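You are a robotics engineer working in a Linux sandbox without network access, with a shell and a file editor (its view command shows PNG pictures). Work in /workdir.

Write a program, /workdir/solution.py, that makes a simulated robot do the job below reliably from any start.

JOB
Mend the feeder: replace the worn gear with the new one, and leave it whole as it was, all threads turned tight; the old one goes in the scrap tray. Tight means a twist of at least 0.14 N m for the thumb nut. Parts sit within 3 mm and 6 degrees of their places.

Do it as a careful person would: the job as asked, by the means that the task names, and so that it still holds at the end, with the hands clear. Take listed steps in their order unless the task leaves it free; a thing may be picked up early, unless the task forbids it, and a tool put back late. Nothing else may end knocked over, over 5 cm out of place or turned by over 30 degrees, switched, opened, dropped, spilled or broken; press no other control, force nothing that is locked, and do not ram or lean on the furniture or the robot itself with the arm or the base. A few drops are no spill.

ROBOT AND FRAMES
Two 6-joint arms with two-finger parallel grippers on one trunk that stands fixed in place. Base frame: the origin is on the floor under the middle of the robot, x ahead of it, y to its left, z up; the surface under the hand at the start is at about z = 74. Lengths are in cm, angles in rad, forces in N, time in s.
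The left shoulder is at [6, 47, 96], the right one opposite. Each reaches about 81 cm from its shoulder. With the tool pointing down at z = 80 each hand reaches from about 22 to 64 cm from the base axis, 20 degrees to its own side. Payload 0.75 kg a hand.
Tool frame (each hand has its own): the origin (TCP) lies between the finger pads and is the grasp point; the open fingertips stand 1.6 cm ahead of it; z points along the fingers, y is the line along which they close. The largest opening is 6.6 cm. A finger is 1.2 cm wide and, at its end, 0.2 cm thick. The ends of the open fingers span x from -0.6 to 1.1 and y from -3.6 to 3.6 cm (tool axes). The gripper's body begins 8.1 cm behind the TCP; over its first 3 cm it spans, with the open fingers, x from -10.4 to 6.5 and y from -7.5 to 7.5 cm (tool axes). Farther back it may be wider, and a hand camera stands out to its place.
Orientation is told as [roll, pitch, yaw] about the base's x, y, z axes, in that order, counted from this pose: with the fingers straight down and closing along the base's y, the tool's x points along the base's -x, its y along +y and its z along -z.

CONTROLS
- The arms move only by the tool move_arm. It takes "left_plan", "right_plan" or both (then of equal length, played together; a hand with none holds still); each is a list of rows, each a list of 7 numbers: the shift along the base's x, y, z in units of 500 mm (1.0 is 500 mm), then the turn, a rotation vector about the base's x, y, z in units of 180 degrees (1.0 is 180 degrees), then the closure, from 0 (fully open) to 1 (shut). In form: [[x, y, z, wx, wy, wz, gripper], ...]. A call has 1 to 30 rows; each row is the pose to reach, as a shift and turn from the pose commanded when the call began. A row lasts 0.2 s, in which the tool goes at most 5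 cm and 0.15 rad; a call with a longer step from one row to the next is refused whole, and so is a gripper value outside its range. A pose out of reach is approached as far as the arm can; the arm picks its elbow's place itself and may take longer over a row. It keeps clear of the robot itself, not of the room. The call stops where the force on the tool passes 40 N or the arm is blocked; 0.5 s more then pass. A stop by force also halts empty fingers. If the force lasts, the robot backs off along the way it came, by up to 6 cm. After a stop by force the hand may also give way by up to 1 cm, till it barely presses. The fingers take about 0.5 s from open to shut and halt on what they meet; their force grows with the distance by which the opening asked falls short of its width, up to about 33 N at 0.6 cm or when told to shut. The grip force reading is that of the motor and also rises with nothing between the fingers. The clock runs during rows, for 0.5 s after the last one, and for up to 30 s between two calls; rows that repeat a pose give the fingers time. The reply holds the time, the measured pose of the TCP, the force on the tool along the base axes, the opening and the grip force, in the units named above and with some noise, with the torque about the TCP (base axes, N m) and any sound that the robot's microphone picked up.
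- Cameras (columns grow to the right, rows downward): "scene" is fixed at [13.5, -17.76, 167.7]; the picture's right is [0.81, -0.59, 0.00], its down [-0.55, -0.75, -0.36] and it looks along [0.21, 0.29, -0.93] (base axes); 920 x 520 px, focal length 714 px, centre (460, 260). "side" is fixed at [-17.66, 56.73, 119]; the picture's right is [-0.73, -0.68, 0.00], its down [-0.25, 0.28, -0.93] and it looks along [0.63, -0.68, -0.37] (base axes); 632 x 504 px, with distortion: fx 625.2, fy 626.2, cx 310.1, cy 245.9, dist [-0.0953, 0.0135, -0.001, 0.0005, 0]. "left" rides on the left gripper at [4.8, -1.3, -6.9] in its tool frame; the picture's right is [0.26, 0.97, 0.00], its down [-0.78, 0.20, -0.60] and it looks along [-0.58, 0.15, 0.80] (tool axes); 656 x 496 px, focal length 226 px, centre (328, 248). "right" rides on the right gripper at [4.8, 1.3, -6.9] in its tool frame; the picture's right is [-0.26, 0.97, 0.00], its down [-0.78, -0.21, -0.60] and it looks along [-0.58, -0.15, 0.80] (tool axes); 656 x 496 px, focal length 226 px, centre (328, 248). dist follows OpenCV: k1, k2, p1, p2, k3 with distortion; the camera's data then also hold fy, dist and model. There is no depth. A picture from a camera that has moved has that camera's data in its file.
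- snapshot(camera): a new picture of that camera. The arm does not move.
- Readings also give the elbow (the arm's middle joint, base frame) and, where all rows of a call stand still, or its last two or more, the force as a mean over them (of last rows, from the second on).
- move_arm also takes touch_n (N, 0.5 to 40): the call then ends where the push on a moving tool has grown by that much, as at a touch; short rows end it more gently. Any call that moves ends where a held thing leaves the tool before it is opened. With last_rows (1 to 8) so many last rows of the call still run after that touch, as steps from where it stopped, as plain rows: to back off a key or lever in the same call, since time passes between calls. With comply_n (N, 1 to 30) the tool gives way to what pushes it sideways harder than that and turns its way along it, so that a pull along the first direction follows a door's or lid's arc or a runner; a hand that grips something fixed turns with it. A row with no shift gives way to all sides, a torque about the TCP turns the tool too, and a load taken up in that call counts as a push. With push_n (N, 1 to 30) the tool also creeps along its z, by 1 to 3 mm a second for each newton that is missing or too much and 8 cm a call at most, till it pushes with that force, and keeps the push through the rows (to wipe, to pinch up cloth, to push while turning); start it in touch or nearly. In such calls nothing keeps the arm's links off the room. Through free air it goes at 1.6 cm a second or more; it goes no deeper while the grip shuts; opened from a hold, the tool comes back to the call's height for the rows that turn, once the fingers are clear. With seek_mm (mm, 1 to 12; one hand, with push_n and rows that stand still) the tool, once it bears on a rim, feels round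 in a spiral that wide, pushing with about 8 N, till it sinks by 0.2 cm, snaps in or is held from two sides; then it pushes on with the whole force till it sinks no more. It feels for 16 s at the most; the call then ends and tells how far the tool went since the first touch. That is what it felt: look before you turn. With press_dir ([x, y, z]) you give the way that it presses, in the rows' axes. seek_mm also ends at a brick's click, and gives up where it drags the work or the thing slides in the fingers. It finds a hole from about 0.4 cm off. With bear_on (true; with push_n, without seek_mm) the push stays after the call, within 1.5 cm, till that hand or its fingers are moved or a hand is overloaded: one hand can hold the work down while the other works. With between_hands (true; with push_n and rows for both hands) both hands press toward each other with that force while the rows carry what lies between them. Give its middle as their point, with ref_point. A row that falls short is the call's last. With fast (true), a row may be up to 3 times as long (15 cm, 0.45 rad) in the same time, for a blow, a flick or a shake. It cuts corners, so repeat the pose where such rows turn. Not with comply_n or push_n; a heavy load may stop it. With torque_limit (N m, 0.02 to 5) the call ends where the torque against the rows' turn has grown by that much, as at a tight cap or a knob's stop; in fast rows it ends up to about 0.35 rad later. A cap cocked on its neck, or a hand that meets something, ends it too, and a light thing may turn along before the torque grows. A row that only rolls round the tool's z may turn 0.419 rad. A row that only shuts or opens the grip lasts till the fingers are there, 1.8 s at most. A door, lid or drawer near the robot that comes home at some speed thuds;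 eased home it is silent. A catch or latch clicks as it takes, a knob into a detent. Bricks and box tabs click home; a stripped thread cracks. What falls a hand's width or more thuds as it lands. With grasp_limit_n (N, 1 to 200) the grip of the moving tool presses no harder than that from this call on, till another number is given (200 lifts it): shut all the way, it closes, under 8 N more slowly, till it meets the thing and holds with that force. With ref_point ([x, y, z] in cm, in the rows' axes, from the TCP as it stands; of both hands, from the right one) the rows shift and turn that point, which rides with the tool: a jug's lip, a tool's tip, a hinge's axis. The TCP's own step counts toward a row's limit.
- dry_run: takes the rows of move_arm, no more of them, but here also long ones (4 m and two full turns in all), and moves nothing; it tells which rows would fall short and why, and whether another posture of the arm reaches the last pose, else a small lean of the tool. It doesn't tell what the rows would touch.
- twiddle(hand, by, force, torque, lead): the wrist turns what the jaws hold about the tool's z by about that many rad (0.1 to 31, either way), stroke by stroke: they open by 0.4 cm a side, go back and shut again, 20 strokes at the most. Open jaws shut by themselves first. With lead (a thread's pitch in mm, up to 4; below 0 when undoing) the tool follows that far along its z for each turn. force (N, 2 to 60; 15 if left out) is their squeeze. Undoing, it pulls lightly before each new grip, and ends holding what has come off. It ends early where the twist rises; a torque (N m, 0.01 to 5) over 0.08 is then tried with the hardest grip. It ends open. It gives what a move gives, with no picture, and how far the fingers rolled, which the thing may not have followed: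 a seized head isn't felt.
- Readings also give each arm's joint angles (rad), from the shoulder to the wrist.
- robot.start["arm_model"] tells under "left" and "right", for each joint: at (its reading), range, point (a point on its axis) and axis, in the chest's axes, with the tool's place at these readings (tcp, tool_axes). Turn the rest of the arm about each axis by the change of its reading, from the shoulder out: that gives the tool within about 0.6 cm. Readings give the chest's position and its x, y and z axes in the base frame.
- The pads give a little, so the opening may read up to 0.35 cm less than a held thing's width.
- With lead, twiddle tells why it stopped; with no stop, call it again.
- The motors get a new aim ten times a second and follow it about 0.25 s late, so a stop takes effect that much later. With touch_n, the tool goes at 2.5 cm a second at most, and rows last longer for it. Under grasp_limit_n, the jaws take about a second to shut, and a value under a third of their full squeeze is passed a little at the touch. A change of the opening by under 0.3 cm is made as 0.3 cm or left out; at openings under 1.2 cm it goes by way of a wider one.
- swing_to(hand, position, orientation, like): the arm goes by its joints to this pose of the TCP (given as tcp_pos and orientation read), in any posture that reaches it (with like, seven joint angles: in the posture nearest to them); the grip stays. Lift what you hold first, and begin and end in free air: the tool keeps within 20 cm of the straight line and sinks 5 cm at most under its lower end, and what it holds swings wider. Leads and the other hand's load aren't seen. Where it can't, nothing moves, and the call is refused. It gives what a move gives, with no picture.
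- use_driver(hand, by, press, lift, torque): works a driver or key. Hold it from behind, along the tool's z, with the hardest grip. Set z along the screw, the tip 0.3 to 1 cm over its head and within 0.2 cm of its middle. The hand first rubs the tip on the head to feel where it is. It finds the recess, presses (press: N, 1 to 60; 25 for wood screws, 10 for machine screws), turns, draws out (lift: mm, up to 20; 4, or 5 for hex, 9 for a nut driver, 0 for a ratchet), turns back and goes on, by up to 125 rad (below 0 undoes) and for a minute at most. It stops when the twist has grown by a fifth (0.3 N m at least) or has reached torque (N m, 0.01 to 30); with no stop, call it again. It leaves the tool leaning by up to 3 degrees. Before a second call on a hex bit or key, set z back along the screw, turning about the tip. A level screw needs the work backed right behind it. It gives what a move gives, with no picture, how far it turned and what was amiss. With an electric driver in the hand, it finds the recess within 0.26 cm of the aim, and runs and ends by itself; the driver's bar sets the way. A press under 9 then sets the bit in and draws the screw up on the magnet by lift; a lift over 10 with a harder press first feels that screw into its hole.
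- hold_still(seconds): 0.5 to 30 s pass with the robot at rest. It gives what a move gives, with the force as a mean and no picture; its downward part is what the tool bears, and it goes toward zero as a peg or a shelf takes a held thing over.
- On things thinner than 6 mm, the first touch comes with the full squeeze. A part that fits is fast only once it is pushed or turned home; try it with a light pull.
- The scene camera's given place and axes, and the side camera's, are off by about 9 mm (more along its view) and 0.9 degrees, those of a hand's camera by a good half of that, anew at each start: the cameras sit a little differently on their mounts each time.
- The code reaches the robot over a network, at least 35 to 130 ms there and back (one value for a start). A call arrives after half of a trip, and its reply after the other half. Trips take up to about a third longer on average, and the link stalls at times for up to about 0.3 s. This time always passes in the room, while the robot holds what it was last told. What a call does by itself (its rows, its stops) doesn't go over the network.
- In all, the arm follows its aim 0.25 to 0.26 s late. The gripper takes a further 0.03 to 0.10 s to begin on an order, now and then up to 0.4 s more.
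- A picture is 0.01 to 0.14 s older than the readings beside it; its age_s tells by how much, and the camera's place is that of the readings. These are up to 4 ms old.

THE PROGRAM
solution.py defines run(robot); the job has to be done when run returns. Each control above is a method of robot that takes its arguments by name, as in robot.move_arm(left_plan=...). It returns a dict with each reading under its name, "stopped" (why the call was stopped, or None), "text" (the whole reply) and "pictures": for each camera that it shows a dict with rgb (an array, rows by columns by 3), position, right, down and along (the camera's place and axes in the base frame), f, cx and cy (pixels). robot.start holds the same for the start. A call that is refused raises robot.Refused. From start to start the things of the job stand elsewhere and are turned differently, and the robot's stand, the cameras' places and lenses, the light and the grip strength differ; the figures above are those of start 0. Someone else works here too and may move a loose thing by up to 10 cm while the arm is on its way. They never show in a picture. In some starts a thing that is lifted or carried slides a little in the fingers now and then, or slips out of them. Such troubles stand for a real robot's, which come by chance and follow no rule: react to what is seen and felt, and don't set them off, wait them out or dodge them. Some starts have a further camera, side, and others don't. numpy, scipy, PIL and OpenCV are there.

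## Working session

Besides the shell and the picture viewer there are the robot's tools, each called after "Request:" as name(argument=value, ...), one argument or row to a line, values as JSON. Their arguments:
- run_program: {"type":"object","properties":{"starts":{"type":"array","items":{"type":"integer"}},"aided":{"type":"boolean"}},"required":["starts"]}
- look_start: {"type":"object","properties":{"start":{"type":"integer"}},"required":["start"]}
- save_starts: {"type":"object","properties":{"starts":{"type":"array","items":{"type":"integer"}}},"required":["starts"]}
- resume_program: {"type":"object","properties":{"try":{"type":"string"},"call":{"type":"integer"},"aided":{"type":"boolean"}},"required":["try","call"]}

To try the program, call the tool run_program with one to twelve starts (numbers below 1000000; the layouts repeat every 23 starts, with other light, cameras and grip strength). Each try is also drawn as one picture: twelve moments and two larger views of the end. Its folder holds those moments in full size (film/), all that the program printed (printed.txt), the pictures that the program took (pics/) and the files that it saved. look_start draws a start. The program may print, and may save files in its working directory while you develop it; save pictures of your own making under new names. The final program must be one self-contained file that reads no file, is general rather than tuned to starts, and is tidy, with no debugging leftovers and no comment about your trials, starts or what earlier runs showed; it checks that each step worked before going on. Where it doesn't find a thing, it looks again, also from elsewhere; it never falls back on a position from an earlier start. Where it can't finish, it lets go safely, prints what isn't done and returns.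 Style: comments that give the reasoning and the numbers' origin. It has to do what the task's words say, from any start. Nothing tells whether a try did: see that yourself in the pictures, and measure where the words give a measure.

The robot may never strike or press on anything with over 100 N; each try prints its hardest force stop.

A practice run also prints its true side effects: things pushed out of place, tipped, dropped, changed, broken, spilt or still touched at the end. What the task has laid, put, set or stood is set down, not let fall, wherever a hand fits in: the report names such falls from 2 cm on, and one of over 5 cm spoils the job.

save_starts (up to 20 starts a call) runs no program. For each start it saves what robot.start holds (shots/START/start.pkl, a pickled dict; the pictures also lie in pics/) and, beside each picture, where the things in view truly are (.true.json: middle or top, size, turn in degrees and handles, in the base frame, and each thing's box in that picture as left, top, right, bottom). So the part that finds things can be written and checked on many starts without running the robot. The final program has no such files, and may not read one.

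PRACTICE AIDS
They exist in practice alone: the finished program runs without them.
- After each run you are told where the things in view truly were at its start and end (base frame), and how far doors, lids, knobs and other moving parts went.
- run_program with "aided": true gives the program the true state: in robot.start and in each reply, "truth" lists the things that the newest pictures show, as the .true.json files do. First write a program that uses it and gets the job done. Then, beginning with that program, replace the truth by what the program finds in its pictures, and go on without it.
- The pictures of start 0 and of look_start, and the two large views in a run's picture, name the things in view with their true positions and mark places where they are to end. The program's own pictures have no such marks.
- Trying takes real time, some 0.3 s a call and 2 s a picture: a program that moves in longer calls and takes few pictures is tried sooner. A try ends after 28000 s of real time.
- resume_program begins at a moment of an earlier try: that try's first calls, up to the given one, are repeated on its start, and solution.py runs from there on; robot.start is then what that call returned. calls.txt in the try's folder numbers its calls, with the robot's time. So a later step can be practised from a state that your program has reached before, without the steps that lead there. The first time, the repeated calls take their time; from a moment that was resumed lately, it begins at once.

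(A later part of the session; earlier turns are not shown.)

```bash
cd /workdir; cat src/35_bench.py; cat src/40_hand.py
```

```text
class Bench:
    """The bench top as one view shows it, laid out in square cells.

    `bare` is where the bench's own colour shows. `top` also takes in whatever is narrower than
    16 cm, so the things of the job lie within it, and the leaflet with its drawings does not.
    """

    CELL = 0.25
    GRID = np.stack(np.meshgrid(np.arange(10, 80, CELL), np.arange(-50, 50, CELL), [BENCH], indexing='ij'), -1)[:, :, 0]

    def __init__(self, view):
        pixels = view.project(self.GRID).astype(np.float32)
        flat = cv2.remap(view.smooth, pixels[..., 0], pixels[..., 1], cv2.INTER_LINEAR)
        # The hands' common working area is mostly bare. The bench's tint varies by 0.015 across it,
        # and is 0.04 or more from that of grey and white things.
        working = (np.abs(self.GRID[..., :2] - [40, 5]) < [10, 20]).all(-1) & view.inside(pixels)
        self.colour = np.median(tint(flat[working]), axis=0)
        bare = (np.abs(tint(flat) - self.colour) < [0.03, 0.025, 0.45]).all(-1).astype(np.uint8)
        pieces = cv2.connectedComponents(cv2.morphologyEx(bare, cv2.MORPH_OPEN, self.disc(1)))[1]
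        self.bare = pieces == np.bincount(pieces[working])[1:].argmax() + 1
        rim = len(self.disc(16))
        top = cv2.morphologyEx(np.pad(self.bare, rim).astype(np.uint8), cv2.MORPH_CLOSE, self.disc(16))
        self.top = top[rim:-rim, rim:-rim] > 0
        self.room, self.inland, self.outside = (distance_transform_edt(np.pad(mask, 1))[1:-1, 1:-1] * self.CELL
                                                for mask in (self.bare, self.top, ~self.top))

    def disc(self, diameter):
        return cv2.getStructuringElement(cv2.MORPH_ELLIPSE, (int(diameter / self.CELL) | 1,) * 2)

    def cell(self, points):
        index = np.round((np.asarray(points)[..., :2] - self.GRID[0, 0, :2]) / self.CELL).astype(int)
        return tuple(np.clip(index, 0, np.array(self.top.shape) - 1).T)

    def gap(self, points):
        """How far points keep from what borders the top. That is taken to rise at 50 degrees, as the leaflet does."""
        out = self.outside[self.cell(points)] - self.inland[self.cell(points)]
        return ((points[:, 2] - BENCH) * np.cos(50 * DEG) - out * np.sin(50 * DEG)).min()


# ---------------------------------------------------------------- a hand

class Mishap(Exception):
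    """A step has not worked, but may when it is begun afresh."""


class Trouble(Exception):
    """The job can't be finished."""


# Command minus reading, per joint (rad): its mean under the arm's own weight, and the friction's
# dead band to either side of that. Measured by stepping the arm to and fro in free air.
SAG = np.array([0.0, -0.023, -0.010, 0.0, 0.0, 0.0])
PLAY = np.array([0.004, 0.016, 0.008, 0.002, 0.003, 0.007])
WRIST = 20.0        # from the TCP back to the wrist's centre
EASY_REACH = 59.3   # from the shoulder to the wrist's centre; the straight arm has 60.5
STRAIGHT = 0.45     # least reading of the elbow, which is straight at 0.21
TRUNK = 26.0        # low down, the robot keeps an upright tool this far ahead of its trunk (dry runs: 25.3)
STROKE = 2.85       # the wrist rolls this far to either side of its middle
OPENING = 6.7       # opening per unit of closure, with the pads just touching at closure 0.99


class Hand:
    """An arm with its gripper and camera, steered by where the tool truly is.

    The readings are off by joint zero errors, and the camera by its mount. Those are estimated
    (a Kalman filter) from every picture that shows the feeder or the fingers. The state is:
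    6 joint offsets, the mount's twist in the tool frame, and a shift of the arm's base.
    """

    def __init__(self, robot, side):
        self.robot, self.side, self.sign = robot, side, 1 if side == 'left' else -1
        model, chest = robot.start['arm_model'][side], np.array(robot.start['chest position'])
        self.joints = [j for j, axis in enumerate(model['axis']) if any(axis)]
        self.zero = np.array(model['at'])[self.joints]
        self.limits = np.array(model['range'])[self.joints] + [0.06, -0.06]
        self.limits[2, 0] = STRAIGHT
        self.axes = [unit(model['axis'][j]) for j in self.joints]
        self.pivots = [chest + model['point'][j] for j in self.joints]
        self.home = Pose(chest + model['tcp'], Rotation.from_matrix(np.array(model['tool_axes']).T).as_matrix())
        self.shoulder = self.pivots[1]
        axes = np.array([[0.2562, 0.9666, 0], [-0.7755, 0.2055, -0.597], [-0.577, 0.153, 0.8023]])
        axes[[0, 1, 2], [0, 1, 1]] *= self.sign
        self.given_mount = Pose([4.8, -1.3 * self.sign, -6.9], Rotation.from_matrix(axes.T).as_matrix())
        self.forget()
        self.closure, self.heard, self.calibrated = 0.0, set(), False
        self.held = self.grip = self.held_width = None
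        self.q = np.array(robot.start[side + '_joint angles'])[self.joints]
        self.take(robot.start)
        self.command = self.q + SAG / 2
        # A picture's data give the read pose too, but for a fixed offset.
        seen = View(robot.start['pictures'][side]).pose @ self.given_mount.inv()
        self.picture_offset = self.chain(self.q)[0].minus(seen)

    # ---- kinematics

    def chain(self, q):
        """The tool's pose at these joint angles, and its twist per joint."""
        pose, axes, pivots = Pose(), [], []
        for axis, pivot, angle in zip(self.axes, self.pivots, q - self.zero):
            axes.append(pose.R @ axis)
            pivots.append(pose @ pivot)
            R = turn(axis * angle)
            pose = pose @ Pose(pivot - R @ pivot, R)
        pose = pose @ self.home
        return pose, np.r_[np.cross(axes, pose.p - np.array(pivots)).T, np.transpose(axes)]

    def solve(self, pose, q, limits):
        """Joint angles for a pose. At a joint's limit the place goes first and the tool leans."""
        scale = np.array([1, 1, 1, 1.5, 1.5, 1.5])
        low, high = limits.T
        for _ in range(40):
            at, jacobian = self.chain(q)
            miss, jacobian = scale * pose.minus(at), scale[:, None] * jacobian
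            free = np.ones(6, bool)
            for _ in range(2):
                J = jacobian * free
                step = np.linalg.solve(J.T @ J + 1e-3 * np.eye(6), J.T @ miss)
                free &= ~(((q <= low) & (step < 0)) | ((q >= high) & (step > 0)))
            last, q = q, np.clip(q + step * min(1, 0.3 / (np.abs(step).max() + 1e-9)), low, high)
            if np.abs(q - last).max() < 2e-5:
                break
        return q

    def true_pose(self, q, error=None):
        error = self.error if error is None else error
        return self.chain(q + error[:6])[0].shifted(error[12:])

    def angles_for(self, pose, q=None):
        """The readings at which the tool truly has this pose."""
        limits = np.r_[self.limits[:5], [[-np.inf, np.inf]]] + self.error[:6, None]
        q = self.solve(pose.shifted(-self.error[12:]), (self.q if q is None else q) + self.error[:6], limits)
        q = q - self.error[:6]
        return np.r_[q[:5], np.clip(wrap(q[5]), *self.limits[5])]

    def leaned(self, pose):
        """The pose, leaned about the fingertips till the wrist is within easy reach, and that lean.

        Near the trunk it leans the other way: each 6 degrees let the fingertips come 1 cm closer.
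        """
        lean = min(6 * (TRUNK - self.chain(self.angles_for(pose))[0].p[0]), 24) * DEG
        if lean > 0:
            return pose.turned(turn([0, lean, 0]), [0, 0, TIP]), lean
        shoulder = self.shoulder + self.error[12:]
        axis = unit(np.cross(UP, shoulder - pose.p))
        for lean in np.arange(60) * DEG:
            tool = pose.turned(turn(axis * lean), [0, 0, TIP])
            if length(tool @ [0, 0, -WRIST] - shoulder) < EASY_REACH:
                break
        return tool, lean

    def attains(self, pose):
        """Whether the wrist's joints allow this pose, with the wrist clear of the trunk."""
        q = self.angles_for(pose)
        return (abs(q[5]) < STROKE and length(self.true_pose(q).minus(pose)[3:]) < 3 * DEG
                and (pose @ [0, 0, -WRIST])[0] > min(TRUNK, pose.p[0]) - 4)

    def reaches(self, pose):
        return self.leaned(pose)[1] == 0 and self.attains(pose)

    def lean_at(self, place):
        return self.leaned(pointing_down(place + UP * (TIP + 1)))[1]

    def camera(self, error=None):
        error = self.error if error is None else error
        return self.true_pose(self.q, error) @ self.given_mount.plus(error[6:12])

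    @property
    def pose(self):
        return self.true_pose(self.q)

    @property
    def point(self):
        """The point of the tool that is steered: the foot of what it holds upright, or else between the fingertips."""
        return self.grip.p if self.held and not self.holds_fallen else np.array([0, 0, TIP])

    @property
    def holds_fallen(self):
        return self.grip.tilt < 150 * DEG

    def height_at(self, pose):
        return (pose @ self.point)[2] - BENCH

    @property
    def height(self):
        return self.height_at(self.pose)

    # ---- readings and their errors

    def forget(self):
        """Before any picture, the errors are only known by their told size."""
        self.error = np.zeros(15)
        self.doubt = np.diag(np.r_[np.array([2.5, 1, 1, 3, 3, 3]) * DEG, [0.45] * 3, [0.4 * DEG] * 3, 1.5, 1.5, 0.4] ** 2)

    def take(self, reply):
        """Note a reply. The joint readings are coarse; the TCP's reading gives finer angles."""
        def read(name):
            return reply[f'{self.side}_{name}']
        R = Rotation.from_euler('xyz', read('orientation')).as_matrix() @ TOOL_DOWN
        self.moved_to(self.refined(Pose(read('tcp_pos'), R), np.array(read('joint angles'))[self.joints]))
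        self.width, self.stopped = read('width'), reply['stopped']
        self.force = np.array(reply.get(self.side + '_mean force', read('wrist_force')))
        self.twist = -np.array(read('wrist_torque')) @ R[:, 2]      # against turning clockwise
        for line in reply['text'].splitlines():
            if line.startswith('heard'):
                self.heard.update(re.findall('[a-z]+', line))
        self.reply = reply  #dbg
        NOTE(self, reply)  #dbg

    @property
    def bearing(self):
        """The upward force on the tool as the shoulder alone tells it; the elbow's friction drops out."""
        arm = self.chain(self.q)[0] @ [0, 0, -WRIST] - self.shoulder
        return self.force[2] - arm[2] * (self.force[:2] @ arm[:2]) / (arm[:2] @ arm[:2])

    def refined(self, pose, q):
        at, jacobian = self.chain(q)
        J = jacobian / np.r_[[0.01] * 3, [0.001] * 3][:, None]
        miss = pose.minus(at) / np.r_[[0.01] * 3, [0.001] * 3]
        return q + np.linalg.solve(J.T @ J + np.eye(6) / 0.004 ** 2, J.T @ miss)

    def moved_to(self, q):
        """The links bend differently in another posture, so old pictures count for less there."""
        way = length(self.chain(q)[0].p - self.chain(self.q)[0].p) + 3 * abs(q[5] - self.q[5])
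        drift = np.r_[np.array([0.01, 0.015, 0.015, 0.03, 0.03, 0.02]) * DEG, np.zeros(6), [0.004] * 3]
        self.doubt = self.doubt + np.diag(drift ** 2) * way
        self.q = q

    def sensitivity(self, measure):
        now = measure(self.error)
        return np.array([measure(self.error + e).minus(now) for e in 1e-4 * np.eye(15)]).T / 1e-4

    def learn(self, measure, fit, floor):
        """Correct the errors so that measure(errors), a pose, comes to what a fit has found."""
        H = self.sensitivity(measure)
        noise = np.linalg.inv(fit.weight + 1e-6 * np.eye(6)) + np.diag(np.square(floor))
        gain = self.doubt @ H.T @ np.linalg.inv(H @ self.doubt @ H.T + noise)
        self.error = self.error + gain @ fit.pose.minus(measure(self.error))
        self.doubt = (np.eye(15) - gain @ H) @ self.doubt
        self.doubt = (self.doubt + self.doubt.T) / 2

    def look(self):
        view = View(self.robot.snapshot(camera=self.side)['pictures'][self.side])
        self.moved_to(self.refined((view.pose @ self.given_mount.inv()).plus(self.picture_offset), self.q))
        view.pose = self.camera()
        return view

    def in_the_way(self):
        """What rides with the hand and hides things from its camera."""
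        riders = [(fingers(self.width), self.pose)]
        return riders + ([(MODEL[self.held], self.pose @ self.grip)] if self.held else [])

    def see_fingers(self, view):
        """Find the camera's mount from where the fingers show."""
        model, tool, camera = fingers(self.width), self.pose, view.pose
        starts = [tool.shifted(camera.R[:, 2] * d) for d in (-0.8, -0.4, 0, 0.4, 0.8)]
        start, score = search(view, model, starts, (), 36)
        start = Pose(start @ [0, 0, TIP] - tool.R[:, 2] * TIP, tool.R)
        fit = Fit(view, model, start, tool, [0.5] * 3 + [0.4 * DEG] * 3, reaches=(6, 4, 3, 2, 1.5))
        LOG('fingers', self.side, score, fit.share, fit.count, fit.pose.minus(tool))  #dbg
        if fit.share < 0.7:
            return False
        self.learn(lambda e: camera @ self.given_mount.plus(e[6:12]).inv(), fit, [0.02] * 3 + [0.2 * DEG] * 3)
        view.pose = self.camera()
        return True

    def see_fixed(self, view, model, place, others=()):
        """Correct the errors from a body whose place is known."""
        camera, others = view.pose, list(others) + self.in_the_way()

        def shown(error):
            return camera @ self.camera(error).inv() @ place

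        H = self.sensitivity(shown)
        spread = 4 * H @ self.doubt @ H.T + np.diag(np.square([0.1] * 3 + [0.5 * DEG] * 3))
        scale = view.f / length(place.p - camera.p)
        reach = int(np.clip(scale * np.sqrt(np.trace(spread[:3, :3])), 6, 60))
        starts = [place]
        if reach > 15:
            middle = Pose(place.p + 5 * UP)
            starts = [middle @ Pose(unit(middle.p - camera.p) * d, turn(UP * a * DEG)) @ middle.inv() @ place
                      for a in (-7, -3.5, 0, 3.5, 7) for d in (-1, 0, 1)]
        start, score = search(view, model, starts, others, reach)
        fit = Fit(view, model, start, place, spread, others, (6, 5, 4, 3, 2, 1.5) if reach > 15 else (3, 2, 1.5))
        LOG('fixed', self.side, reach, score, fit.share, fit.count, (fit.pose @ [0, 0, 8] - place @ [0, 0, 8]), fit.pose.minus(place)[3:] / DEG)  #dbg
        if fit.share < 0.6 or fit.count < 50:
            return False
        self.learn(shown, fit, [0.01] * 3 + [0.1 * DEG] * 3)
        view.pose = self.camera()
        return True

    def see_held(self, view, others):
        """Find how the held part sits. The pads fix it along y; it may have slid or tipped between them."""
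        tool, model, others = self.pose, MODEL[self.held], list(others) + [(fingers(self.width), self.pose)]
        expected, axes = tool @ self.grip, np.kron(np.eye(2), tool.R)
        tipping = dict(cover=5, new=3).get(self.held, 1.5) * DEG     # the tilt of the other parts hardly shows
        spinning = 5 * DEG if self.held == 'nut' else 1 * DEG
        spread = axes @ np.diag(np.square([0.4, 0.04, 0.25, 1 * DEG, tipping, spinning])) @ axes.T
        fit = fit_part(view, self.held, [expected], expected, spread, others)
        start = search(view, model, [expected.shifted(tool.R[:, 2] * d) for d in (-0.4, 0, 0.4, 0.8)], others, 14)[0]
        moved = fit_part(view, self.held, [start], expected, spread, others)
        LOG('held', self.held, fit.share, fit.count, (tool.inv() @ fit.pose).minus(self.grip) / np.repeat([1, DEG], 3), '|', moved.share, moved.count, (tool.inv() @ moved.pose).minus(self.grip) / np.repeat([1, DEG], 3))  #dbg
        fit = moved if moved.share > fit.share + 0.1 else fit
        if fit.share > 0.45:
            self.grip = tool.inv() @ fit.pose

    # ---- motion

    def ended(self, reply):
        """Note how a move has ended. False if it was stopped, which also moves the command to where the arm is."""
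        self.take(reply)
        if self.stopped:
            self.command = self.q.copy()
        if self.held and ('left the tool' in (self.stopped or '') or self.width < 0.6 * self.held_width):
            lost, self.held = self.held, None
            raise Mishap(f'the {PARTS[lost].title} slipped out of the fingers')
        return not self.stopped

    def play(self, rows, **options):
        return self.ended(self.robot.move_arm(**{self.side + '_plan': rows}, **options))

    def send(self, commands):
        """Play joint commands as rows, with more rows put between them where a step is too long."""
        waypoints = [self.chain(self.command)[0]]
        for command in commands:
            last = waypoints[-1]
            twist = self.chain(command)[0].minus(last)
            n = max(1, int(np.ceil(max(length(twist[:3]) / 4.5, length(twist[3:]) / 0.14))))
            waypoints += [last.plus(twist * (i + 1) / n) for i in range(n)]
        for i in range(0, len(waypoints) - 1, 30):
            origin, part = waypoints[i], waypoints[i + 1:i + 31]
            if not self.play([np.r_[pose.minus(origin) / np.repeat([50, np.pi], 3), self.closure].tolist() for pose in part]):
                return False
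        self.command = np.array(commands[-1])
        return True

    def swing(self, q):
        """Go to these joint angles. Rows only shift the command; after this it is known exactly."""
        like = np.zeros(7)
        like[self.joints] = q
        pose = self.chain(q)[0]
        angles = Rotation.from_matrix(pose.R @ TOOL_DOWN).as_euler('xyz')
        reply = self.robot.swing_to(hand=self.side, position=pose.p.tolist(), orientation=angles.tolist(), like=like.tolist())
        self.command = q
        self.ended(reply)

    def travel(self, *poses):
        """Go through free air along straight lines, to within a few millimetres."""
        q, steps = self.q, []
        for pose in poses:
            start, end = q, self.angles_for(pose, q)
            a, b = self.true_pose(start).p, self.true_pose(end).p
            n = max(2, int(np.ceil(max(length(b - a) / 3, np.abs(end - start).max() / 0.12))))
            for share in np.arange(1, n + 1) / n:
                between = start + (end - start) * share
                before, q = q, self.angles_for(Pose(a + (b - a) * share, self.true_pose(between).R), between)
                steps.append(q + SAG + 0.6 * np.clip((q - before) / 0.003, -1, 1) * PLAY)
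        if not self.send(steps + steps[-1:]):
            raise Mishap(f'the {self.side} arm was stopped on its way')

    def step(self, goal, rise):
        """Rise by so much (sink, if below 0) while the steered point is brought over its place in `goal`.

        The wrist has the least friction, so it takes out the last 0.15 cm, and the lean that this
        leaves is put up with to 1 degree. Errors are taken out by 0.6 per step, as joints slip in
        jerks. Where the base or the shoulder has to turn round, its command skips the dead band.
        """
        now, point = self.pose, self.point
        aim = self.true_pose(self.angles_for(goal.shifted(UP * (self.height + rise - self.height_at(goal)))))
        miss, spin = 0.6 * (goal @ point - now @ point)[:2], 0.6 * aim.minus(now)[3:]
        coarse = beyond(miss, 0.6 * 0.15)
        R = turn(np.r_[beyond(spin[:2], 0.6 * DEG), beyond(spin[2:], 0.15 * DEG)])
        way = self.angles_for(now.turned(R, point).shifted(np.r_[coarse, rise])) - self.q
        wrist = self.chain(self.q + self.error[:6])[1][:, 3:5]
        lever = wrist[:3] + np.cross(wrist[3:].T, now.R @ point).T
        way[3:5] += np.linalg.solve(lever[:2], miss - coarse)
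        wish = [np.sign(way[0]) * (abs(way[0]) > 0.0007), -np.sign(rise), 0, 0, 0, 0]
        lacking = SAG + 0.6 * PLAY * wish - (self.command - self.q)
        slack = np.where(lacking * wish > 0, lacking, 0)
        rows = max(1, int(abs(rise) / 0.3))
        done = self.send([self.command + slack + way * (i + 1) / rows for i in range(rows)])
        STATE(self, '   step', goal)  #dbg
        # The shoulder pushes with 0.6 N for each mrad of lead. With far less, the robot has held the rows back.
        if (self.command - self.q)[1] > 0.02 + 0.002 * max(self.bearing, 0):
            LOG('NOTE held back')  #dbg
            self.relax()
            return False
        return done

    def slide(self, goal, pace=0.3, limit=7.0, until=None):
        """Go straight up or down to a pose. False if more than `limit` N resist; free air reads up to 5."""
        way = np.sign(self.height_at(goal) - self.height)
        for _ in range(60):
            rest = way * (self.height_at(goal) - self.height)
            if rest < 0.1 or until in self.heard:
                return True
            if not self.step(goal, way * min(rest, pace)) or -way * self.bearing > limit:
                break
        return False

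    def rise(self, by, limit=12.0):
        return self.slide(self.pose.shifted(UP * by), 0.45, limit)

    def settle(self, goal, within=0.07):
        """Take out what is left of the error. Near full stretch a step may overshoot by 0.6 cm in height.

        Where the height is good, a slight sinking keeps the shoulder's friction one way.
        """
        for attempt in range(12):
            miss = goal @ self.point - self.pose @ self.point
            level = abs(miss[2]) < 0.17 + 0.01 * attempt
            if level and length(miss[:2]) < within + 0.01 * attempt or self.bearing > 8:
                return
            self.step(goal, -0.02 if level else 0.7 * miss[2])

    def feel(self, wide):
        """Let the robot feel round for the hole in a spiral so many mm wide, and push the load down into it."""
        down = self.chain(self.angles_for(self.pose.shifted(-UP)))[0].p - self.chain(self.q)[0].p
        self.play([[0] * 6 + [self.closure]] * 2, push_n=10, seek_mm=wide, press_dir=unit(down).tolist())
        STATE(self, 'felt')  #dbg
        self.relax()

    def relax(self):
        """Put every joint's command in the middle of its dead band: the tool then pushes nowhere."""
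        self.swing(self.q + SAG)

    def set_opening(self, width):
        self.closure = float(np.clip(0.99 - width / OPENING, 0, 1))
        self.send([self.command] * 2)

    def roll(self, angle):
        """Turn the last joint alone; more than 0 is anticlockwise from above."""
        calls = int(np.ceil(abs(angle) / 3))
        for _ in range(calls):
            part = self.sign * angle / calls
            n, axis = int(np.ceil(abs(part) / 0.4)), self.chain(self.command)[1][3:, 5]
            rows = [[0, 0, 0, *(axis * part * (i + 1) / n / np.pi), self.closure] for i in range(n)]
            if not self.play(rows):
                raise Mishap(f'the {self.side} wrist was stopped')
            self.command = self.command + [0, 0, 0, 0, 0, part]

    @property
    def rolled(self):
        return self.sign * self.q[5]
```

```bash
cd /workdir; sed -n 1,360p src/50_job.py
```

```text
# ---------------------------------------------------------------- the job

CARRY = 11.4        # height of fingertips or a part's foot on the way: the whole feeder is 10 high
PAD = 0.25          # the middle of the pads' ends lies this far along the tool's x
TEETH = 1.94        # what the fingers read on a gear's teeth
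LEAN = 38 * DEG     # leaned so far, the gripper's body is 1.5 cm over the bench
PITCH = 0.08        # of the nut's thread
ASKED = 0.14        # N m on the nut
TIGHT = 0.21        # what it is turned to, as readings scatter by 0.03


def turns(span, step):
    return [upright([0, 0, 0], angle * DEG) for angle in range(0, span, step)]


def title(name):
    return PARTS[name].title if name in PARTS else 'scrap tray'


class Job:
    """Knows where everything is, and moves the parts one at a time.

    Places count from the feeder as the scene camera first shows it; each hand learns its own
    errors against that. A part is in `mounted`, in `loose`, in a hand, or else has to be sought.
    """

    def __init__(self, robot):
        _J['job'] = self; robot = SPY(robot)  #dbg
        self.robot = robot
        self.hands = [Hand(robot, 'left'), Hand(robot, 'right')]
        self.active = None
        self.mounted, self.loose = ['worn', 'cover', 'nut', 'wheel'], {}
        self.last_seen, self.laid_with = {}, {}
        self.tried = []         # the tool's poses in the tries to take the part that is now wanted
        self.blocked = []       # where a part could not be laid
        self.upset = None       # the thing with which a step has just gone wrong
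        self.tight = self.snapped = False
        self.thread = 0.0       # how far the nut has been undone, rad
        self.twists = []        # what the wrist has read in running it down

    # ---- what is where

    def feeder_model(self, sharp=('cover',)):
        return FRAME + [Solid(piece.stuff, piece.points + PARTS[name].seat, piece.sharp and name in sharp)
                        for name in self.mounted for piece in solids(MODEL[name])]

    def bodies(self, but=None):
        """Everything on the bench as (model, pose)."""
        bodies = [(FRAME, self.feeder)] + [(MODEL[name], self.seat(name)) for name in self.mounted if name != but]
        return bodies + [(MODEL[name], pose) for name, pose in self.loose.items() if name != but]

    def seat(self, name, height=None):
        x, y, z = PARTS[name].seat
        return self.feeder @ Pose([x, y, z if height is None else height])

    def forget(self, name):
        self.loose.pop(name, None)
        if name in self.mounted:
            self.mounted.remove(name)

    def survey(self):
        """A scene picture with both arms out of the way."""
        self.use(None)
        view = View(self.robot.snapshot(camera='scene')['pictures']['scene'])
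        self.bench = Bench(view)
        KEEP('scene', view)  #dbg
        return view

    def find_feeder(self):
        model = self.feeder_model(sharp=('cover', 'wheel'))
        for _ in range(3):
            view = self.survey()
            merit, pose = max(scan(view, self.bench, model, turns(360, 15), ()), key=itemgetter(0), default=(0, None))
            LOG('feeder', merit, pose and pose.p, pose and pose.yaw / DEG)  #dbg
            if merit > 0.55:    # the feeder has 0.7 or more, nothing else 0.4
                self.feeder = upright([*pose.p[:2], BENCH], pose.yaw)
                self.first_view, self.first, self.homes = view, self.bench, dict(feeder=(self.feeder.p, 11))
                self.last_seen = dict(tray=self.feeder.p, new=self.feeder.p)
                return view
        raise Trouble('the feeder is not to be seen')

    def may_hold(self, place):
        """Whether a thing of the job can be here: not amid what else stood on the bench at the start."""
        near = [length((place - known)[:2]) < reach for known, reach in self.homes.values()]
        return len(near) < 3 or any(near) or self.first.room[self.first.cell(place)] > 0.5

    def shade_fits(self, view, name, pose):
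        pixel = view.project(pose @ middle_of(MODEL[name]) + 0.4 * UP)
        shade = np.median(tint(cv2.getRectSubPix(view.smooth, (9, 9), tuple(pixel)))[..., 2]) - self.bench.colour[2]
        darkest, brightest = SHADES.get(name, (-np.inf, np.inf))
        return darkest < shade < brightest

    def shows(self, view, name):
        """Whether a scene picture has a loose thing at its place. It would match by 0.66 or more, bare bench by up to 0.44."""
        outline = Outline(view, MODEL[name], self.loose[name], self.bodies(but=name), fine=False)
        return outline.match(view, 4).max() > 0.55 and self.shade_fits(view, name, self.loose[name])

    def tried_at(self, place):
        return [tool for tool in self.tried if length((tool @ [0, 0, TIP] - place)[:2]) < 1.8]

    def sight(self, name, view, others, earlier=None):
        """Take the likeliest place of a thing in a view: near where it last was, and not where it was sought in vain.

        What was not there in an earlier scene picture is likelier still, and may be lying on its side.
        """
        last, rests = self.last_seen[name], turns(dict(tray=90, cover=180).get(name, 1), 10)
        found = scan(view, self.bench, MODEL[name], rests, others)
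        if earlier:
            rests += [resting(name, np.pi / 2, rest.yaw) for rest in turns(360, 30) if name in FALLEN]
            found += [(merit + 0.15, pose) for merit, pose in scan(view.changed_since(earlier), self.bench, MODEL[name], rests, others)]
            found = [(merit, pose) for merit, pose in found if self.shade_fits(view, name, pose)]
        found = [(merit - np.interp(length((pose.p - last)[:2]), [0, 20, 60], [0, 0.08, 1])
                  - 0.15 * len(self.tried_at(pose.p)), pose)
                 for merit, pose in found if self.may_hold(pose.p)]
        merit, pose = max(found, key=itemgetter(0), default=(0, None))
        LOG('sight', name, [f'{m:.2f} {(p.p - self.feeder.p)[:2]}' for m, p in sorted(found, key=lambda e: -e[0])[:5]])  #dbg
        if merit < 0.45:
            return False
        pose = upright([*(pose @ middle_of(MODEL[name]))[:2], BENCH], pose.yaw)
        around = pose @ (2.5 * np.array([rest.R[0] for rest in turns(360, 30)]))
        if name != 'tray' and self.bench.bare[self.bench.cell(around)].mean() < 0.2:
            pose = Pose(view.onto_level(pose.p, BENCH + FLOOR), pose.R)
        self.loose[name] = pose
        if name in ('tray', 'new'):
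            self.homes.setdefault(name, (pose.p, 7))
        self.last_seen[name] = pose.p
        TRUTH(name, pose)  #dbg
        return True

    def seek(self, name):
        """Look for a thing with the scene camera, then with a hand's from three sides of its last place.

        A falling part may have knocked others away. Those are sought first, lest they be taken for it.
        """
        view = self.survey()
        gone = [other for other in self.loose if not self.shows(view, other)]
        LOG('gone', gone)  #dbg
        for other in gone:
            self.forget(other)
        if gone or self.sight(name, view, self.bodies(), self.first_view):
            return
        last = self.last_seen[name]
        hand = self.choose(last, self.worker, 6 * DEG)
        self.use(hand)
        hand.set_opening(OPENING)
        for yaw in np.array([0, -90, 90]) * DEG:
            above = pointing_down([*last[:2], BENCH + 19], yaw) @ Pose([3, 0, 0])
            self.approach(hand, hand.leaned(above)[0], 0)
            if self.sight(name, self.see(hand, name + '_seek'), self.bodies() + hand.in_the_way()):
                return
        failure = Mishap if self.tried else Trouble     # places that were given up get another chance
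        self.tried = []
        raise failure(f'the {title(name)} is not to be seen')

    def see(self, hand, tag=''):
        """A hand picture, from which the hand's errors and the sit of its load are brought up to date."""
        view = hand.look()
        hand.see_fixed(view, self.feeder_model(), self.feeder, [(MODEL[name], at) for name, at in self.loose.items()])
        if hand.held:
            hand.see_held(view, self.bodies())
            TRUTH(hand.held, hand.pose @ hand.grip)  #dbg
        KEEP(tag, view, hand)  #dbg
        return view

    def spot(self, hand, view, name, reach):
        """Find a loose thing in a hand picture, near where it should be."""
        expected, others = self.loose.pop(name), self.bodies() + hand.in_the_way()
        pose, merit = make_out(view, name, expected, others, reach)
        LOG('spot', name, merit, 'tilt', pose.tilt / DEG, pose.p - self.feeder.p, 'moved', pose.p - expected.p)  #dbg
        TRUTH(name, pose)  #dbg
        if merit < THERE:
            raise Mishap(f'the {title(name)} is not where it was')
        self.loose[name], self.last_seen[name] = pose, pose.p

    def sits(self, hand, view, name, height):
        """How far a part is seen over this height on its pin; None if it isn't seen there."""
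        place, others = self.seat(name, height), self.bodies(but=name) + hand.in_the_way()
        starts = [place.shifted(UP * dz) for dz in (0, 0.4, -0.4)]
        fit = fit_part(view, name, starts, place, [0.05, 0.05, 0.5, 0.02, 0.02, 0.08], others)
        LOG('sits', name, fit.merit, fit.count, fit.pose.p - place.p)  #dbg
        TRUTH(name, fit.pose)  #dbg
        return fit.pose.p[2] - place.p[2] if fit.merit > THERE else None

    # ---- getting about

    def use(self, hand):
        """Only one arm is over the work at a time; the other waits at its own side, out of the scene picture."""
        if self.active not in (None, hand):
            rest = self.active
            rest.travel(rest.pose.shifted(UP * max(0, CARRY + 6 - rest.height)), self.parked(rest))
            rest.swing(rest.command)
        self.active = hand
        if hand and not hand.calibrated:
            self.calibrate(hand)

    @staticmethod
    def parked(hand):
        return pointing_down([28, 45 * hand.sign, 100])

    def calibrate(self, hand):
        """Look at the fingers and the feeder from well above, then closer."""
        for back, aside, height in ((6, 0, 18), (9, 4, 20), (5, -3, 16), (10, 0, 24)):
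            hand.set_opening(OPENING)
            hand.travel(pointing_down(self.feeder.p + [-back, aside * hand.sign, height]))
            view = hand.look()
            known = hand.see_fingers(view) and hand.see_fixed(view, self.feeder_model(), self.feeder)
            KEEP('calib', view, hand)  #dbg
            if known:
                hand.set_opening(3.0)
                hand.see_fingers(hand.look())
                hand.travel(pointing_down(self.feeder.p + [-4, 0, CARRY + TIP + 0.5]))
                view = hand.look()
                hand.calibrated = hand.see_fixed(view, self.feeder_model(), self.feeder)
                KEEP('calib', view, hand)  #dbg
                if hand.calibrated:
                    return
            hand.forget()
        raise Trouble(f'the {hand.side} camera does not show the feeder')

    def approach(self, hand, tool, height):
        """Go over everything to a pose, but stay so far above it."""
        def aloft(pose):
            return pose.shifted(UP * max(0, CARRY - hand.height_at(pose)))
        hand.travel(aloft(hand.pose), aloft(tool), tool.shifted(UP * height))

    def clearance(self, tool, opening, but=None):
        """The least gap round the gripper. What else shows on the bench is taken to be 3 cm high."""
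        own = gripper_points(opening)
        points, body = tool @ own, tool @ own[own[:, 2] < -5]
        high = body[:, 2] - BENCH
        gaps = [self.bench.gap(points), high.min(), np.maximum(high - 3, self.bench.room[self.bench.cell(body)]).min()]
        return min(gaps + [piece.gap(pose.inv() @ points) for model, pose in self.bodies(but)
                           for piece in solids(model) if piece.points[:, 2].max() > FLOOR])

    def stance(self, hand, tools, name, yaw, axis=UP):
        """The best of these tool poses, leaned as far as the reach asks.

        Room round the gripper counts most; then a tool along the part's axis, a lean that the pads
        can pivot with, and another side than in a try that failed; last the wished yaw.
        """
        def room(tool):
            return self.clearance(tool, self.opening(name), but=name)

        def cost(tool):
            failed = sum(abs(wrap(tool.yaw - other.yaw)) < 50 * DEG for other in self.tried_at(tool @ [0, 0, TIP]))
            return (np.interp(room(tool), [-5, 0, 1.5], [260, 9, 0]) + 100 * (not hand.attains(tool))
                    + 8 * angle_between(axis, -tool.R[:, 2]) + 12 * abs(tool.R[2, 1]) + 3 * abs(axis @ tool.R[:, 1])
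                    + 5 * failed + axis[2] ** 2 * abs(wrap(tool.yaw - yaw)))

        best = min((hand.leaned(tool)[0] for tool in tools), key=cost)
        LOG('stance', name, 'yaw', best.yaw / DEG, 'lean', 180 - best.tilt / DEG, 'to axis', angle_between(axis, -best.R[:, 2]) / DEG, 'room', room(best), 'cost', cost(best))  #dbg
        if not hand.held:
            self.tried.append(best)
        # The shapes are known to some millimetres only. As the hand feels its way down, each try may dare more.
        if room(best) < -0.3 * max(len(self.tried), 1):
            raise Mishap(f'there is no room for the gripper at the {title(name)}')
        return best

    def fallen(self, name):
        return name in self.loose and self.loose[name].tilt > 20 * DEG

    def opening(self, name):
        return PARTS[name].opening + 0.6 * self.fallen(name)

    @property
    def across(self):
        """The tool's yaw at the feeder: the fingers close across the cover, clear of the posts."""
        return self.feeder.yaw - np.pi / 2

    @staticmethod
    def grasp(name, place, yaw, pad=PAD):
        return pointing_down(place + UP * (PARTS[name].tips + TIP), yaw) @ Pose([-pad, 0, 0])

    # ---- taking

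    def close_on(self, hand, name, tool):
        """Go down round a part and shut the fingers. On a gear's teeth they are too low: it is taken by its hub."""
        if not hand.slide(tool) and hand.height > hand.height_at(tool) + 0.5:
            raise Mishap(f'the fingers came down on something at the {title(name)}')
        for higher in (0, 0.3):
            hand.settle(tool.shifted(UP * higher), 0.1)
            hand.set_opening(-1)
            STATE(hand, 'shut', tool)  #dbg
            if abs(hand.width - PARTS[name].width) < 0.3 or self.fallen(name) and hand.width > 1.2:
                return
            if name not in ('worn', 'new') or abs(hand.width - TEETH) > 0.2:
                break
            hand.set_opening(PARTS[name].opening)
        raise Mishap(f'the fingers have no proper hold of the {title(name)}')

    def hold(self, hand, name, place):
        """Note that the part has come into the hand; the pads have set it square between them.

        A round part has no turn of its own: it is given the one that it would have on the feeder.
        """
        grip, middle = hand.pose.inv() @ place, middle_of(MODEL[name])
        axis = grip.R[:, 2] * ([1, 0, 1] if abs(grip.R[1, 2]) < 0.7 else [0, 1, 0])
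        R = grip.R if name == 'cover' else TOOL_DOWN @ turn(UP * np.pi / 2)
        R = turn_onto(R[:, 2], axis) @ R
        hand.held, hand.grip, hand.held_width = name, Pose(grip @ middle * [1, 0, 1] - R @ middle, R), hand.width
        self.forget(name)
        self.last_seen.pop(name, None)
        self.tried = []

    def reach_for(self, hand, name, tool):
        """Come down to just over a mounted part, looking on the way."""
        hand.set_opening(PARTS[name].opening)
        self.approach(hand, tool, 3.2)
        hand.swing(hand.command)
        self.see(hand, name + '_a')
        hand.slide(tool.shifted(UP * 1.6), 0.5)
        self.see(hand, name + '_b')

    def take_off(self, hand, name):
        place = self.seat(name)
        if name == 'nut':
            self.unscrew(hand)
        else:
            tool = self.grasp(name, place.p, self.across)
            self.reach_for(hand, name, tool)
            self.close_on(hand, name, tool)
            self.hold(hand, name, place)
        # Push fits let go at up to 25 N; the arm stops at 40.
        if not hand.rise(PARTS[name].entry + 0.8 - hand.height, limit=35):
            self.let_go(hand)
            self.mounted.append(name)
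            raise Mishap(f'the {title(name)} does not come off')

    def grasps(self, name):
        """The ways to take a loose part. A fallen one is taken by its middle, across its axis or by its ends."""
        place, pads = self.loose[name], [PAD, 0, TIP]
        yaws = self.across + np.arange(24) * np.pi / 12
        if not self.fallen(name):
            yaws = place.yaw + np.array([-1, 1]) * np.pi / 2 if name == 'cover' else yaws
            tools = [self.grasp(name, place.p, yaw) for yaw in yaws]
            return [tool.turned(turn(tool.R[:, 1] * pitch * DEG), pads) for tool in tools for pitch in (0, -20, 20)]
        yaws = yaws if place.tilt > 170 * DEG else place.yaw + np.arange(4) * np.pi / 2
        middle, tools = place @ (middle_of(MODEL[name]) + 0.2 * UP), []
        for yaw in yaws:
            for pitch in np.linspace(-LEAN, LEAN, 9):
                tool = pointing_down(middle, yaw) @ Pose(R=turn([0, pitch, 0])) @ Pose([-PAD, 0, 0.45 - TIP])
                tips = (tool @ fingers(0)[0].points)[:, 2].min() - lowest(name, place)
                tools.append(tool.shifted(UP * max(0.25 - tips, 0)))
        return tools

    def pick_up(self, hand, name):
        """Take a loose part, if possible just as it was laid down, so that it keeps its turn.

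        It is looked at twice on the way down. If it lies otherwise than thought, the hand stays empty for a new plan.
        """
        place = self.loose[name]
        plan = self.stance(hand, self.grasps(name), name, self.laid_with.get(name, self.across), place.R[:, 2])
        hand.set_opening(self.opening(name))
        self.approach(hand, plan, 3.8)
        hand.swing(hand.command)
        for reach, height in ((45, 1.8), (15, 0)):
            self.spot(hand, self.see(hand, name + ('_a' if height else '_b')), name, reach)
            if angle_between(self.loose[name].R[:, 2], place.R[:, 2]) > 15 * DEG:
```

```bash
cd /workdir; sed -n 361,720p src/50_job.py
```

```text
                self.tried.pop()
                return
            tool = self.loose[name] @ place.inv() @ plan
            if height:
                if length((tool.p - hand.pose.p)[:2]) > 1.0:
                    hand.travel(tool.shifted(UP * 3.5))
                hand.slide(tool.shifted(UP * height), 0.5)
        self.close_on(hand, name, tool)
        self.hold(hand, name, self.loose[name])
        hand.rise(0.8)

    # ---- putting

    def let_go(self, hand):
        """Open where the hand is, and draw the fingers straight up off the part. Returns where that is left."""
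        name, place = hand.held, hand.pose @ hand.grip
        hand.relax()
        hand.held = None
        hand.set_opening(PARTS[name].opening)
        STATE(hand, 'open')  #dbg
        hand.rise(1.2)
        hand.travel(hand.pose.shifted(UP * 2.2))
        return place

    def set_down(self, hand, tool):
        """Lower the load till the bench or the tray bears it."""
        name = hand.held
        hand.slide(tool.shifted(UP * 0.6), 0.5)
        if hand.slide(tool.shifted(-1.2 * UP)) or hand.height > hand.height_at(tool) + 0.7:
            self.blocked.append(tool @ hand.grip.p)
            raise Mishap(f'the {title(name)} did not meet the ground where it should')
        level = lowest(name, tool @ hand.grip)
        place = self.let_go(hand)
        self.loose[name] = upright([*(place @ middle_of(MODEL[name]))[:2], level], place.yaw)
        self.last_seen[name], self.laid_with[name] = place.p, tool.yaw
        self.spot(hand, self.see(hand, name + '_left'), name, 45)

    @staticmethod
    def laying(hand, spot, yaw, lean=LEAN):
        """The tool's pose with its load on a spot, as upright as a lean of the tool up to this makes it."""
        axis = hand.grip.R[:, 2]
        pitch = np.clip(np.arctan2(axis[0], 1e-3 - axis[2]), -lean, lean)
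        R = pointing_down(spot, yaw).R @ turn([0, pitch, 0]) @ hand.grip.R
        return Pose(spot) @ grounded(hand.held, R) @ hand.grip.inv()

    def lay_aside(self, hand, reachers):
        """Lay the load on bare bench near the feeder, where these hands reach well and it is in nobody's way.

        A fallen part was taken with the tool leaning one way and is laid with it leaning the other. So it
        drops onto its foot, or from its head onto its side; for that case there must be room to do this again.
        """
        name, grid = hand.held, Bench.GRID[::4, ::4].reshape(-1, 3)
        room = self.bench.room[self.bench.cell(grid)]
        for other, at in self.loose.items():
            room = np.minimum(room, np.linalg.norm(grid - at.p, axis=1) - np.linalg.norm(MODEL[other][0].points[:, :2], axis=1).max())
        for place in self.blocked:
            room = np.minimum(room, np.linalg.norm(grid - place, axis=1) - 2)
        room = room - np.linalg.norm(MODEL[name][0].points[:, :2], axis=1).max()
        far = np.max([np.linalg.norm((grid - each.shoulder)[:, :2], axis=1) for each in reachers], axis=0)
        behind = np.maximum(grid[:, 0] - self.feeder.p[0], 0)
        cost = (np.linalg.norm(grid - self.feeder.p, axis=1) + 8 * np.maximum(3.5 - room, 0) + 4 * np.maximum(far - 56, 0)
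                + 2 * np.maximum(7 - self.bench.inland[self.bench.cell(grid)], 0) + behind
                + 1e3 * (room < 0.5) + 10 * np.maximum(TRUNK + 3.5 - grid[:, 0], 0))
        spots = grid[np.argsort(cost)[:240:4] if hand.holds_fallen else np.argsort(cost)[:40]]
        yaws = self.across + np.array(sorted(range(-150, 181, 30), key=lambda angle: (angle % 90 > 0, abs(angle)))) * DEG
        twice = hand.grip.tilt < 115 * DEG
        for margin, lean, again in ((2.0, LEAN, twice), (0.7, LEAN, twice), (0.7, LEAN, False), (0.7, 0.7 * LEAN, False)):
            for yaw, spot in product(yaws, spots):
                tools = [self.laying(hand, spot, yaw, lean)]
                if again:
                    tools.append(self.laying(hand, spot, yaw + np.pi, 0.75 * lean))
                if all(self.clearance(tool, PARTS[name].opening) > margin and hand.reaches(tool) for tool in tools):
                    LOG('lay', name, spot - self.feeder.p, yaw / DEG, 'lean', 180 - tools[0].tilt / DEG, 'tilt', (tools[0] @ hand.grip).tilt / DEG, 'margin', margin, again, 'room', self.bench.room[self.bench.cell(spot)])  #dbg
                    self.approach(hand, tools[0], 2.5)
                    self.see(hand, name + '_lay')
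                    return self.set_down(hand, self.laying(hand, spot, yaw, lean))
        raise Trouble('there is no room on the bench')

    def scrap(self, hand):
        """Stand the worn gear in the tray; in a far tray, 1.5 cm to the near side."""
        def aim(yaws):
            tray = self.loose['tray'].p + UP * FLOOR
            spot = tray + 1.5 * unit((hand.shoulder - tray) * [1, 1, 0]) * (hand.lean_at(tray) > 0)
            return self.stance(hand, [upright(spot, yaw) @ hand.grip.inv() for yaw in yaws], 'worn', self.across)

        tool = aim(self.feeder.yaw + np.arange(24) * np.pi / 12)
        self.approach(hand, tool, 5.0)
        self.spot(hand, self.see(hand, 'tray'), 'tray', 45)
        tool = aim([(tool @ hand.grip).yaw])
        hand.travel(tool.shifted(UP * 2.5))
        self.set_down(hand, tool)

    def off_pin(self, hand):
        """How far the load is seen beside and over the place where it should rest.

        In touch the links give, so the readings are up to 0.4 cm low; such a picture isn't kept in mind.
        """
        name, error, doubt = hand.held, hand.error, hand.doubt
        hand.doubt = doubt + np.diag(np.square([0.3 * DEG] * 6 + [0] * 6 + [0.1, 0.1, 0.3]))
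        self.see(hand, hand.held + '_down')
        miss = hand.pose @ hand.point - self.seat(name, PARTS[name].rests).p
        hand.error, hand.doubt = error, doubt
        LOG('put_on', name, 'aside', length(miss[:2]), 'over', miss[2])  #dbg
        return length(miss[:2]), miss[2]

    def put_on(self, hand):
        """Thread the load onto its pin. Where it stays on the pin's tip, the hole is felt for; then it is aimed anew."""
        name, part = hand.held, PARTS[hand.held]

        def at(height):
            return self.seat(name, height).shifted(FAULT(name)) @ upright([0, 0, 0], spin) @ hand.grip.inv()  #dbg
            return self.seat(name, height) @ upright([0, 0, 0], spin) @ hand.grip.inv()

        spin = np.pi * (abs(wrap((self.feeder @ hand.grip.inv()).yaw - self.across)) > np.pi / 2)
        self.approach(hand, at(part.entry), 2.0)
        self.see(hand, name + '_i')
        for wide in (3, 4, 6):
            hand.slide(at(part.entry + 0.9))
            self.see(hand, name + '_j')
            hand.slide(at(part.entry + 0.35))
            hand.settle(at(part.entry + 0.35))
            hand.heard.clear()
            hand.slide(at(part.rests - 0.9), 0.25, 8)
            aside, over = self.off_pin(hand)
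            if aside < 0.45 and over > 0.2:
                hand.feel(wide)
                aside, over = self.off_pin(hand)
            if aside < 0.45 and over <= 0.2:    # beside its pin, a part is 0.8 cm off at the least
                break
            hand.relax()
            hand.rise(part.entry + 1.2 - hand.height, 25)
        else:
            raise Mishap(f'the {part.title} does not go on')
        if name == 'wheel':
            hand.slide(hand.pose.shifted(-0.6 * UP), 0.25, 20, until='snap')
        self.let_go(hand)
        self.snapped = name == 'wheel' and 'snap' in hand.heard
        self.mounted.append(name)
        if self.sits(hand, self.see(hand, name + '_on'), name, part.rests) is None:
            raise Mishap(f'the {part.title} has not stayed on')

    def press_wheel(self, hand):
        """Press on the wheel's top with the shut fingers till it snaps on. If it bears more than a push fit takes, it is on."""
        top = pointing_down(self.seat('wheel').p + UP * (1.6 + TIP), self.across) @ Pose([-PAD, 0, 0])
        self.approach(hand, top, 1.5)
        hand.set_opening(0.2)
        hand.swing(hand.command)
        self.see(hand, 'press')
        hand.heard.clear()
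        hand.slide(top.shifted(-1.0 * UP), 0.25, 33, until='snap')
        borne = hand.bearing
        hand.relax()
        hand.travel(top.shifted(UP * 2))
        self.snapped = 'snap' in hand.heard or borne > 33
        if not self.snapped:
            raise Mishap('the feed wheel has not snapped on')

    # ---- the thumb nut

    def nut_height(self):
        return PARTS['nut'].seat[2] + np.clip(PITCH * self.thread / (2 * np.pi), 0, 0.5)

    def grip_nut(self, hand, roll):
        """From just over the nut, roll the wrist to this angle and take the nut on the wrist's axis."""
        hand.roll(roll - hand.rolled)
        tool = self.grasp('nut', self.seat('nut', self.nut_height()).p, hand.pose.yaw, pad=0)
        self.close_on(hand, 'nut', tool)

    def release_nut(self, hand):
        hand.relax()
        hand.set_opening(PARTS['nut'].opening)

    def unscrew(self, hand):
        """Turn the nut back stroke by stroke, till a light pull lifts it."""
        self.reach_for(hand, 'nut', self.grasp('nut', self.seat('nut').p, self.across, pad=0))
        for _ in range(16):
            self.grip_nut(hand, -STROKE)
            start = hand.rolled
            hand.roll(STROKE - start)
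            self.thread += hand.rolled - start
            STATE(hand, f'undone {self.thread:.1f}')  #dbg
            place = self.seat('nut', self.nut_height())
            held = hand.pose.inv() @ place
            if hand.rise(0.7, limit=10):
                self.hold(hand, 'nut', hand.pose @ held)
                return
            self.release_nut(hand)
        raise Trouble('the thumb nut does not come off')

    def turn_nut(self, hand, angle):
        """Turn the gripped nut clockwise, and tell the twist beyond the wrist's friction.

        That friction is the usual reading, as the nut runs freely nearly all the way.
        """
        hand.roll(-angle)
        self.thread -= angle
        self.twists.append(hand.twist)
        LOG(f'  screw #{_J["n"]} {self.thread:.2f} tw {hand.twist:.2f} over {hand.twist - np.median(self.twists[:30]):.2f} w {hand.width} B {hand.bearing:.1f} z {hand.height:.2f}')  #dbg
        return hand.twist - np.median(self.twists[:30])

    def stroke_down(self, hand):
        """One stroke; True if it ended early on the nut's twist. Once the nut bears, that grows by 0.7 N m per rad.

        Pads that slip under it would walk off the nut after a radian, so 0.7 rad of twisting end it too.
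        """
        self.grip_nut(hand, STROKE)
        over, hard = [0.0] * 7, False
        while hand.rolled > 0.1 - STROKE and not hard:
            # The last stroke of undoing may have been idle, so the seat can come that much earlier.
            angle = 0.1 if max(over[-3:]) > 0.07 else 0.25 if self.thread < 2 * STROKE + 1 else 1.0
            over.append(self.turn_nut(hand, min(angle, hand.rolled + STROKE)))
            hard = np.median(over[-3:]) >= TIGHT or over[-7] > 0.07 and np.mean(over[-7:]) > 0.07
        self.release_nut(hand)
        return hard

    def screw_down(self, hand):
        """Run the nut down till it is hard to turn, see that it is down, and try its twist with a fresh grip."""
        tool = self.grasp('nut', self.seat('nut', self.nut_height()).p, self.across, pad=0)
        self.reach_for(hand, 'nut', tool)
        if not any(self.stroke_down(hand) for _ in range(12)):
            raise Mishap('the thumb nut does not get tight')
        hand.rise(1.5)
        hand.roll(hand.sign * hand.angles_for(tool)[5] - hand.rolled)
        gap = self.sits(hand, self.see(hand, 'nut_tight'), 'nut', None)
        if gap is None or gap > 0.15:
            raise Mishap('the thumb nut is hard to turn, but not down')
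        self.grip_nut(hand, hand.rolled)
        self.tight = any(self.turn_nut(hand, 0.05) >= ASKED + 0.03 for _ in range(4))
        LOG('PROBE', self.twists[-1] - np.median(self.twists[:30]))  #dbg
        self.release_nut(hand)
        hand.rise(1.5)
        if not self.tight:
            raise Mishap('the thumb nut has given way when tried')

    # ---- the steps

    def choose(self, place, first, lean):
        """The hand for a place: `first`, unless it would lean more than this and the other is better off."""
        second = self.hands[first is self.hands[0]]
        return first if first.lean_at(place) <= max(lean, second.lean_at(place) + 3 * DEG) else second

    def recover(self):
        """After a mishap, get the hand clear. A part that was on the feeder or in the hand may now be on its pin."""
        name, hand = self.upset, self.active
        if hand and hand.held:
            hand.relax()
            hand.rise(1.5, 30)
        elif hand:
            place, was_up = hand.pose.p, name not in self.last_seen
            if hand.closure == 1:
                hand.set_opening(PARTS[name].opening)
            hand.rise(1.0)
            hand.travel(hand.pose.shifted(UP * max(0, CARRY - hand.height)))
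            hand.swing(hand.command)
            on_pin = was_up and hand is self.worker and length((place - self.seat(name).p)[:2]) < 5
            if on_pin:
                hand.set_opening(PARTS[name].opening)
                hand.travel(self.grasp(name, self.seat(name, CARRY).p, self.across))
                on_pin = self.sits(hand, self.see(hand, name + '_lost'), name, PARTS[name].seat[2]) is not None
            self.forget(name)
            if on_pin:
                self.mounted.append(name)
            else:
                self.last_seen.setdefault(name, place)
        self.upset = None

    def move(self, name, goal):
        """Bring a part to the 'bench', the 'tray' or the 'feeder'. What one hand can't reach, the other hands on."""
        giver = self.choose(self.loose['tray'].p, self.worker, 12 * DEG) if goal == 'tray' else self.worker
        taker = self.worker if name in self.mounted else self.choose(self.loose[name].p, giver, 6 * DEG)
        self.use(taker)
        (self.take_off if name in self.mounted else self.pick_up)(taker, name)
        if not taker.held:
            return
        askew = taker.holds_fallen or goal == 'feeder' and taker.grip.tilt < 170 * DEG
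        if taker is not giver:
            self.lay_aside(taker, self.hands)
        elif goal == 'bench' or askew:
            self.lay_aside(giver, [giver])
        else:
            (self.scrap if goal == 'tray' else self.put_on)(giver)

    def fasten(self, name):
        self.use(self.worker)
        (self.screw_down if name == 'nut' else self.press_wheel)(self.worker)

    def scrapped(self):
        both = 'tray' in self.loose and 'worn' in self.loose
        return both and np.abs(self.loose['tray'].inv() @ self.loose['worn'].p)[:2].max() < 4.6

    def to_do(self):
        """What is not done yet, in its order, as (words, thing, step)."""
        held = {hand.held: hand for hand in self.hands if hand.held}
        steps = [('get clear of', self.upset, self.recover)] if self.upset else []
        steps += [('lay down', name, partial(self.lay_aside, hand, [hand])) for name, hand in held.items()]
        steps += [('find', name, partial(self.seek, name)) for name in ('tray', 'cover', 'wheel', 'new', 'worn', 'nut')
                  if name not in [*self.mounted, *self.loose, *held]]
        stripping = 'worn' in self.mounted
        if stripping:
            steps += [('take off', name, partial(self.move, name, 'bench')) for name in self.mounted[:0:-1]]
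        if not self.scrapped():
            steps.append(('scrap', 'worn', partial(self.move, 'worn', 'tray')))
        for name in ('new', 'cover', 'nut', 'wheel'):
            if stripping or name not in self.mounted:
                steps.append(('put on', name, partial(self.move, name, 'feeder')))
            if name in ('nut', 'wheel') and not (self.tight if name == 'nut' else self.snapped):
                steps.append(('fasten', name, partial(self.fasten, name)))
        return steps

    def run(self):
        for hand in self.hands:
            hand.swing(hand.angles_for(self.parked(hand)))
        view = self.find_feeder()
        self.worker = min(self.hands, key=lambda hand: length(self.seat('nut').p - hand.shoulder))
        for name in ('tray', 'new'):
            self.sight(name, view, self.bodies())
        tries = Counter()
        while self.to_do():
            words, name, step = self.to_do()[0]
            tries[words, name] += 1
            if tries[words, name] > 16:
                raise Trouble(f'all tries to {words} the {title(name)} have failed')
            try:
                LOG('MOVE', words, name, f'#{_J.get("n")}')  #dbg
                step()
            except (Mishap, self.robot.Refused) as mishap:
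                print(f'Trying again: {mishap}.')
                LOG('MISHAP', mishap, f'#{_J.get("n")}')  #dbg
                self.upset = name
        self.survey()
        LOG('DONE', f'#{_J.get("n")}')  #dbg

    def withdraw(self):
        """End with empty hands, clear of the work. A load that can't be laid anywhere is lowered till it is borne."""
        hand = self.active
        if hand and hand.held:
            hand.slide(hand.pose.shifted(-UP * (hand.height + 1)))
            self.let_go(hand)
        elif hand:
            hand.rise(1.0)
        self.use(None)


def run(robot):
    job = Job(robot)
    try:
        job.run()
    except (Trouble, Mishap, robot.Refused) as trouble:
        print(f'Not finished: {trouble}.')
        print('Not done:', '; '.join(f'{words} the {title(name)}' for words, name, _ in job.to_do()))
        LOG('FAILED', trouble)  #dbg
        with suppress(Mishap, robot.Refused):
            job.withdraw()
```

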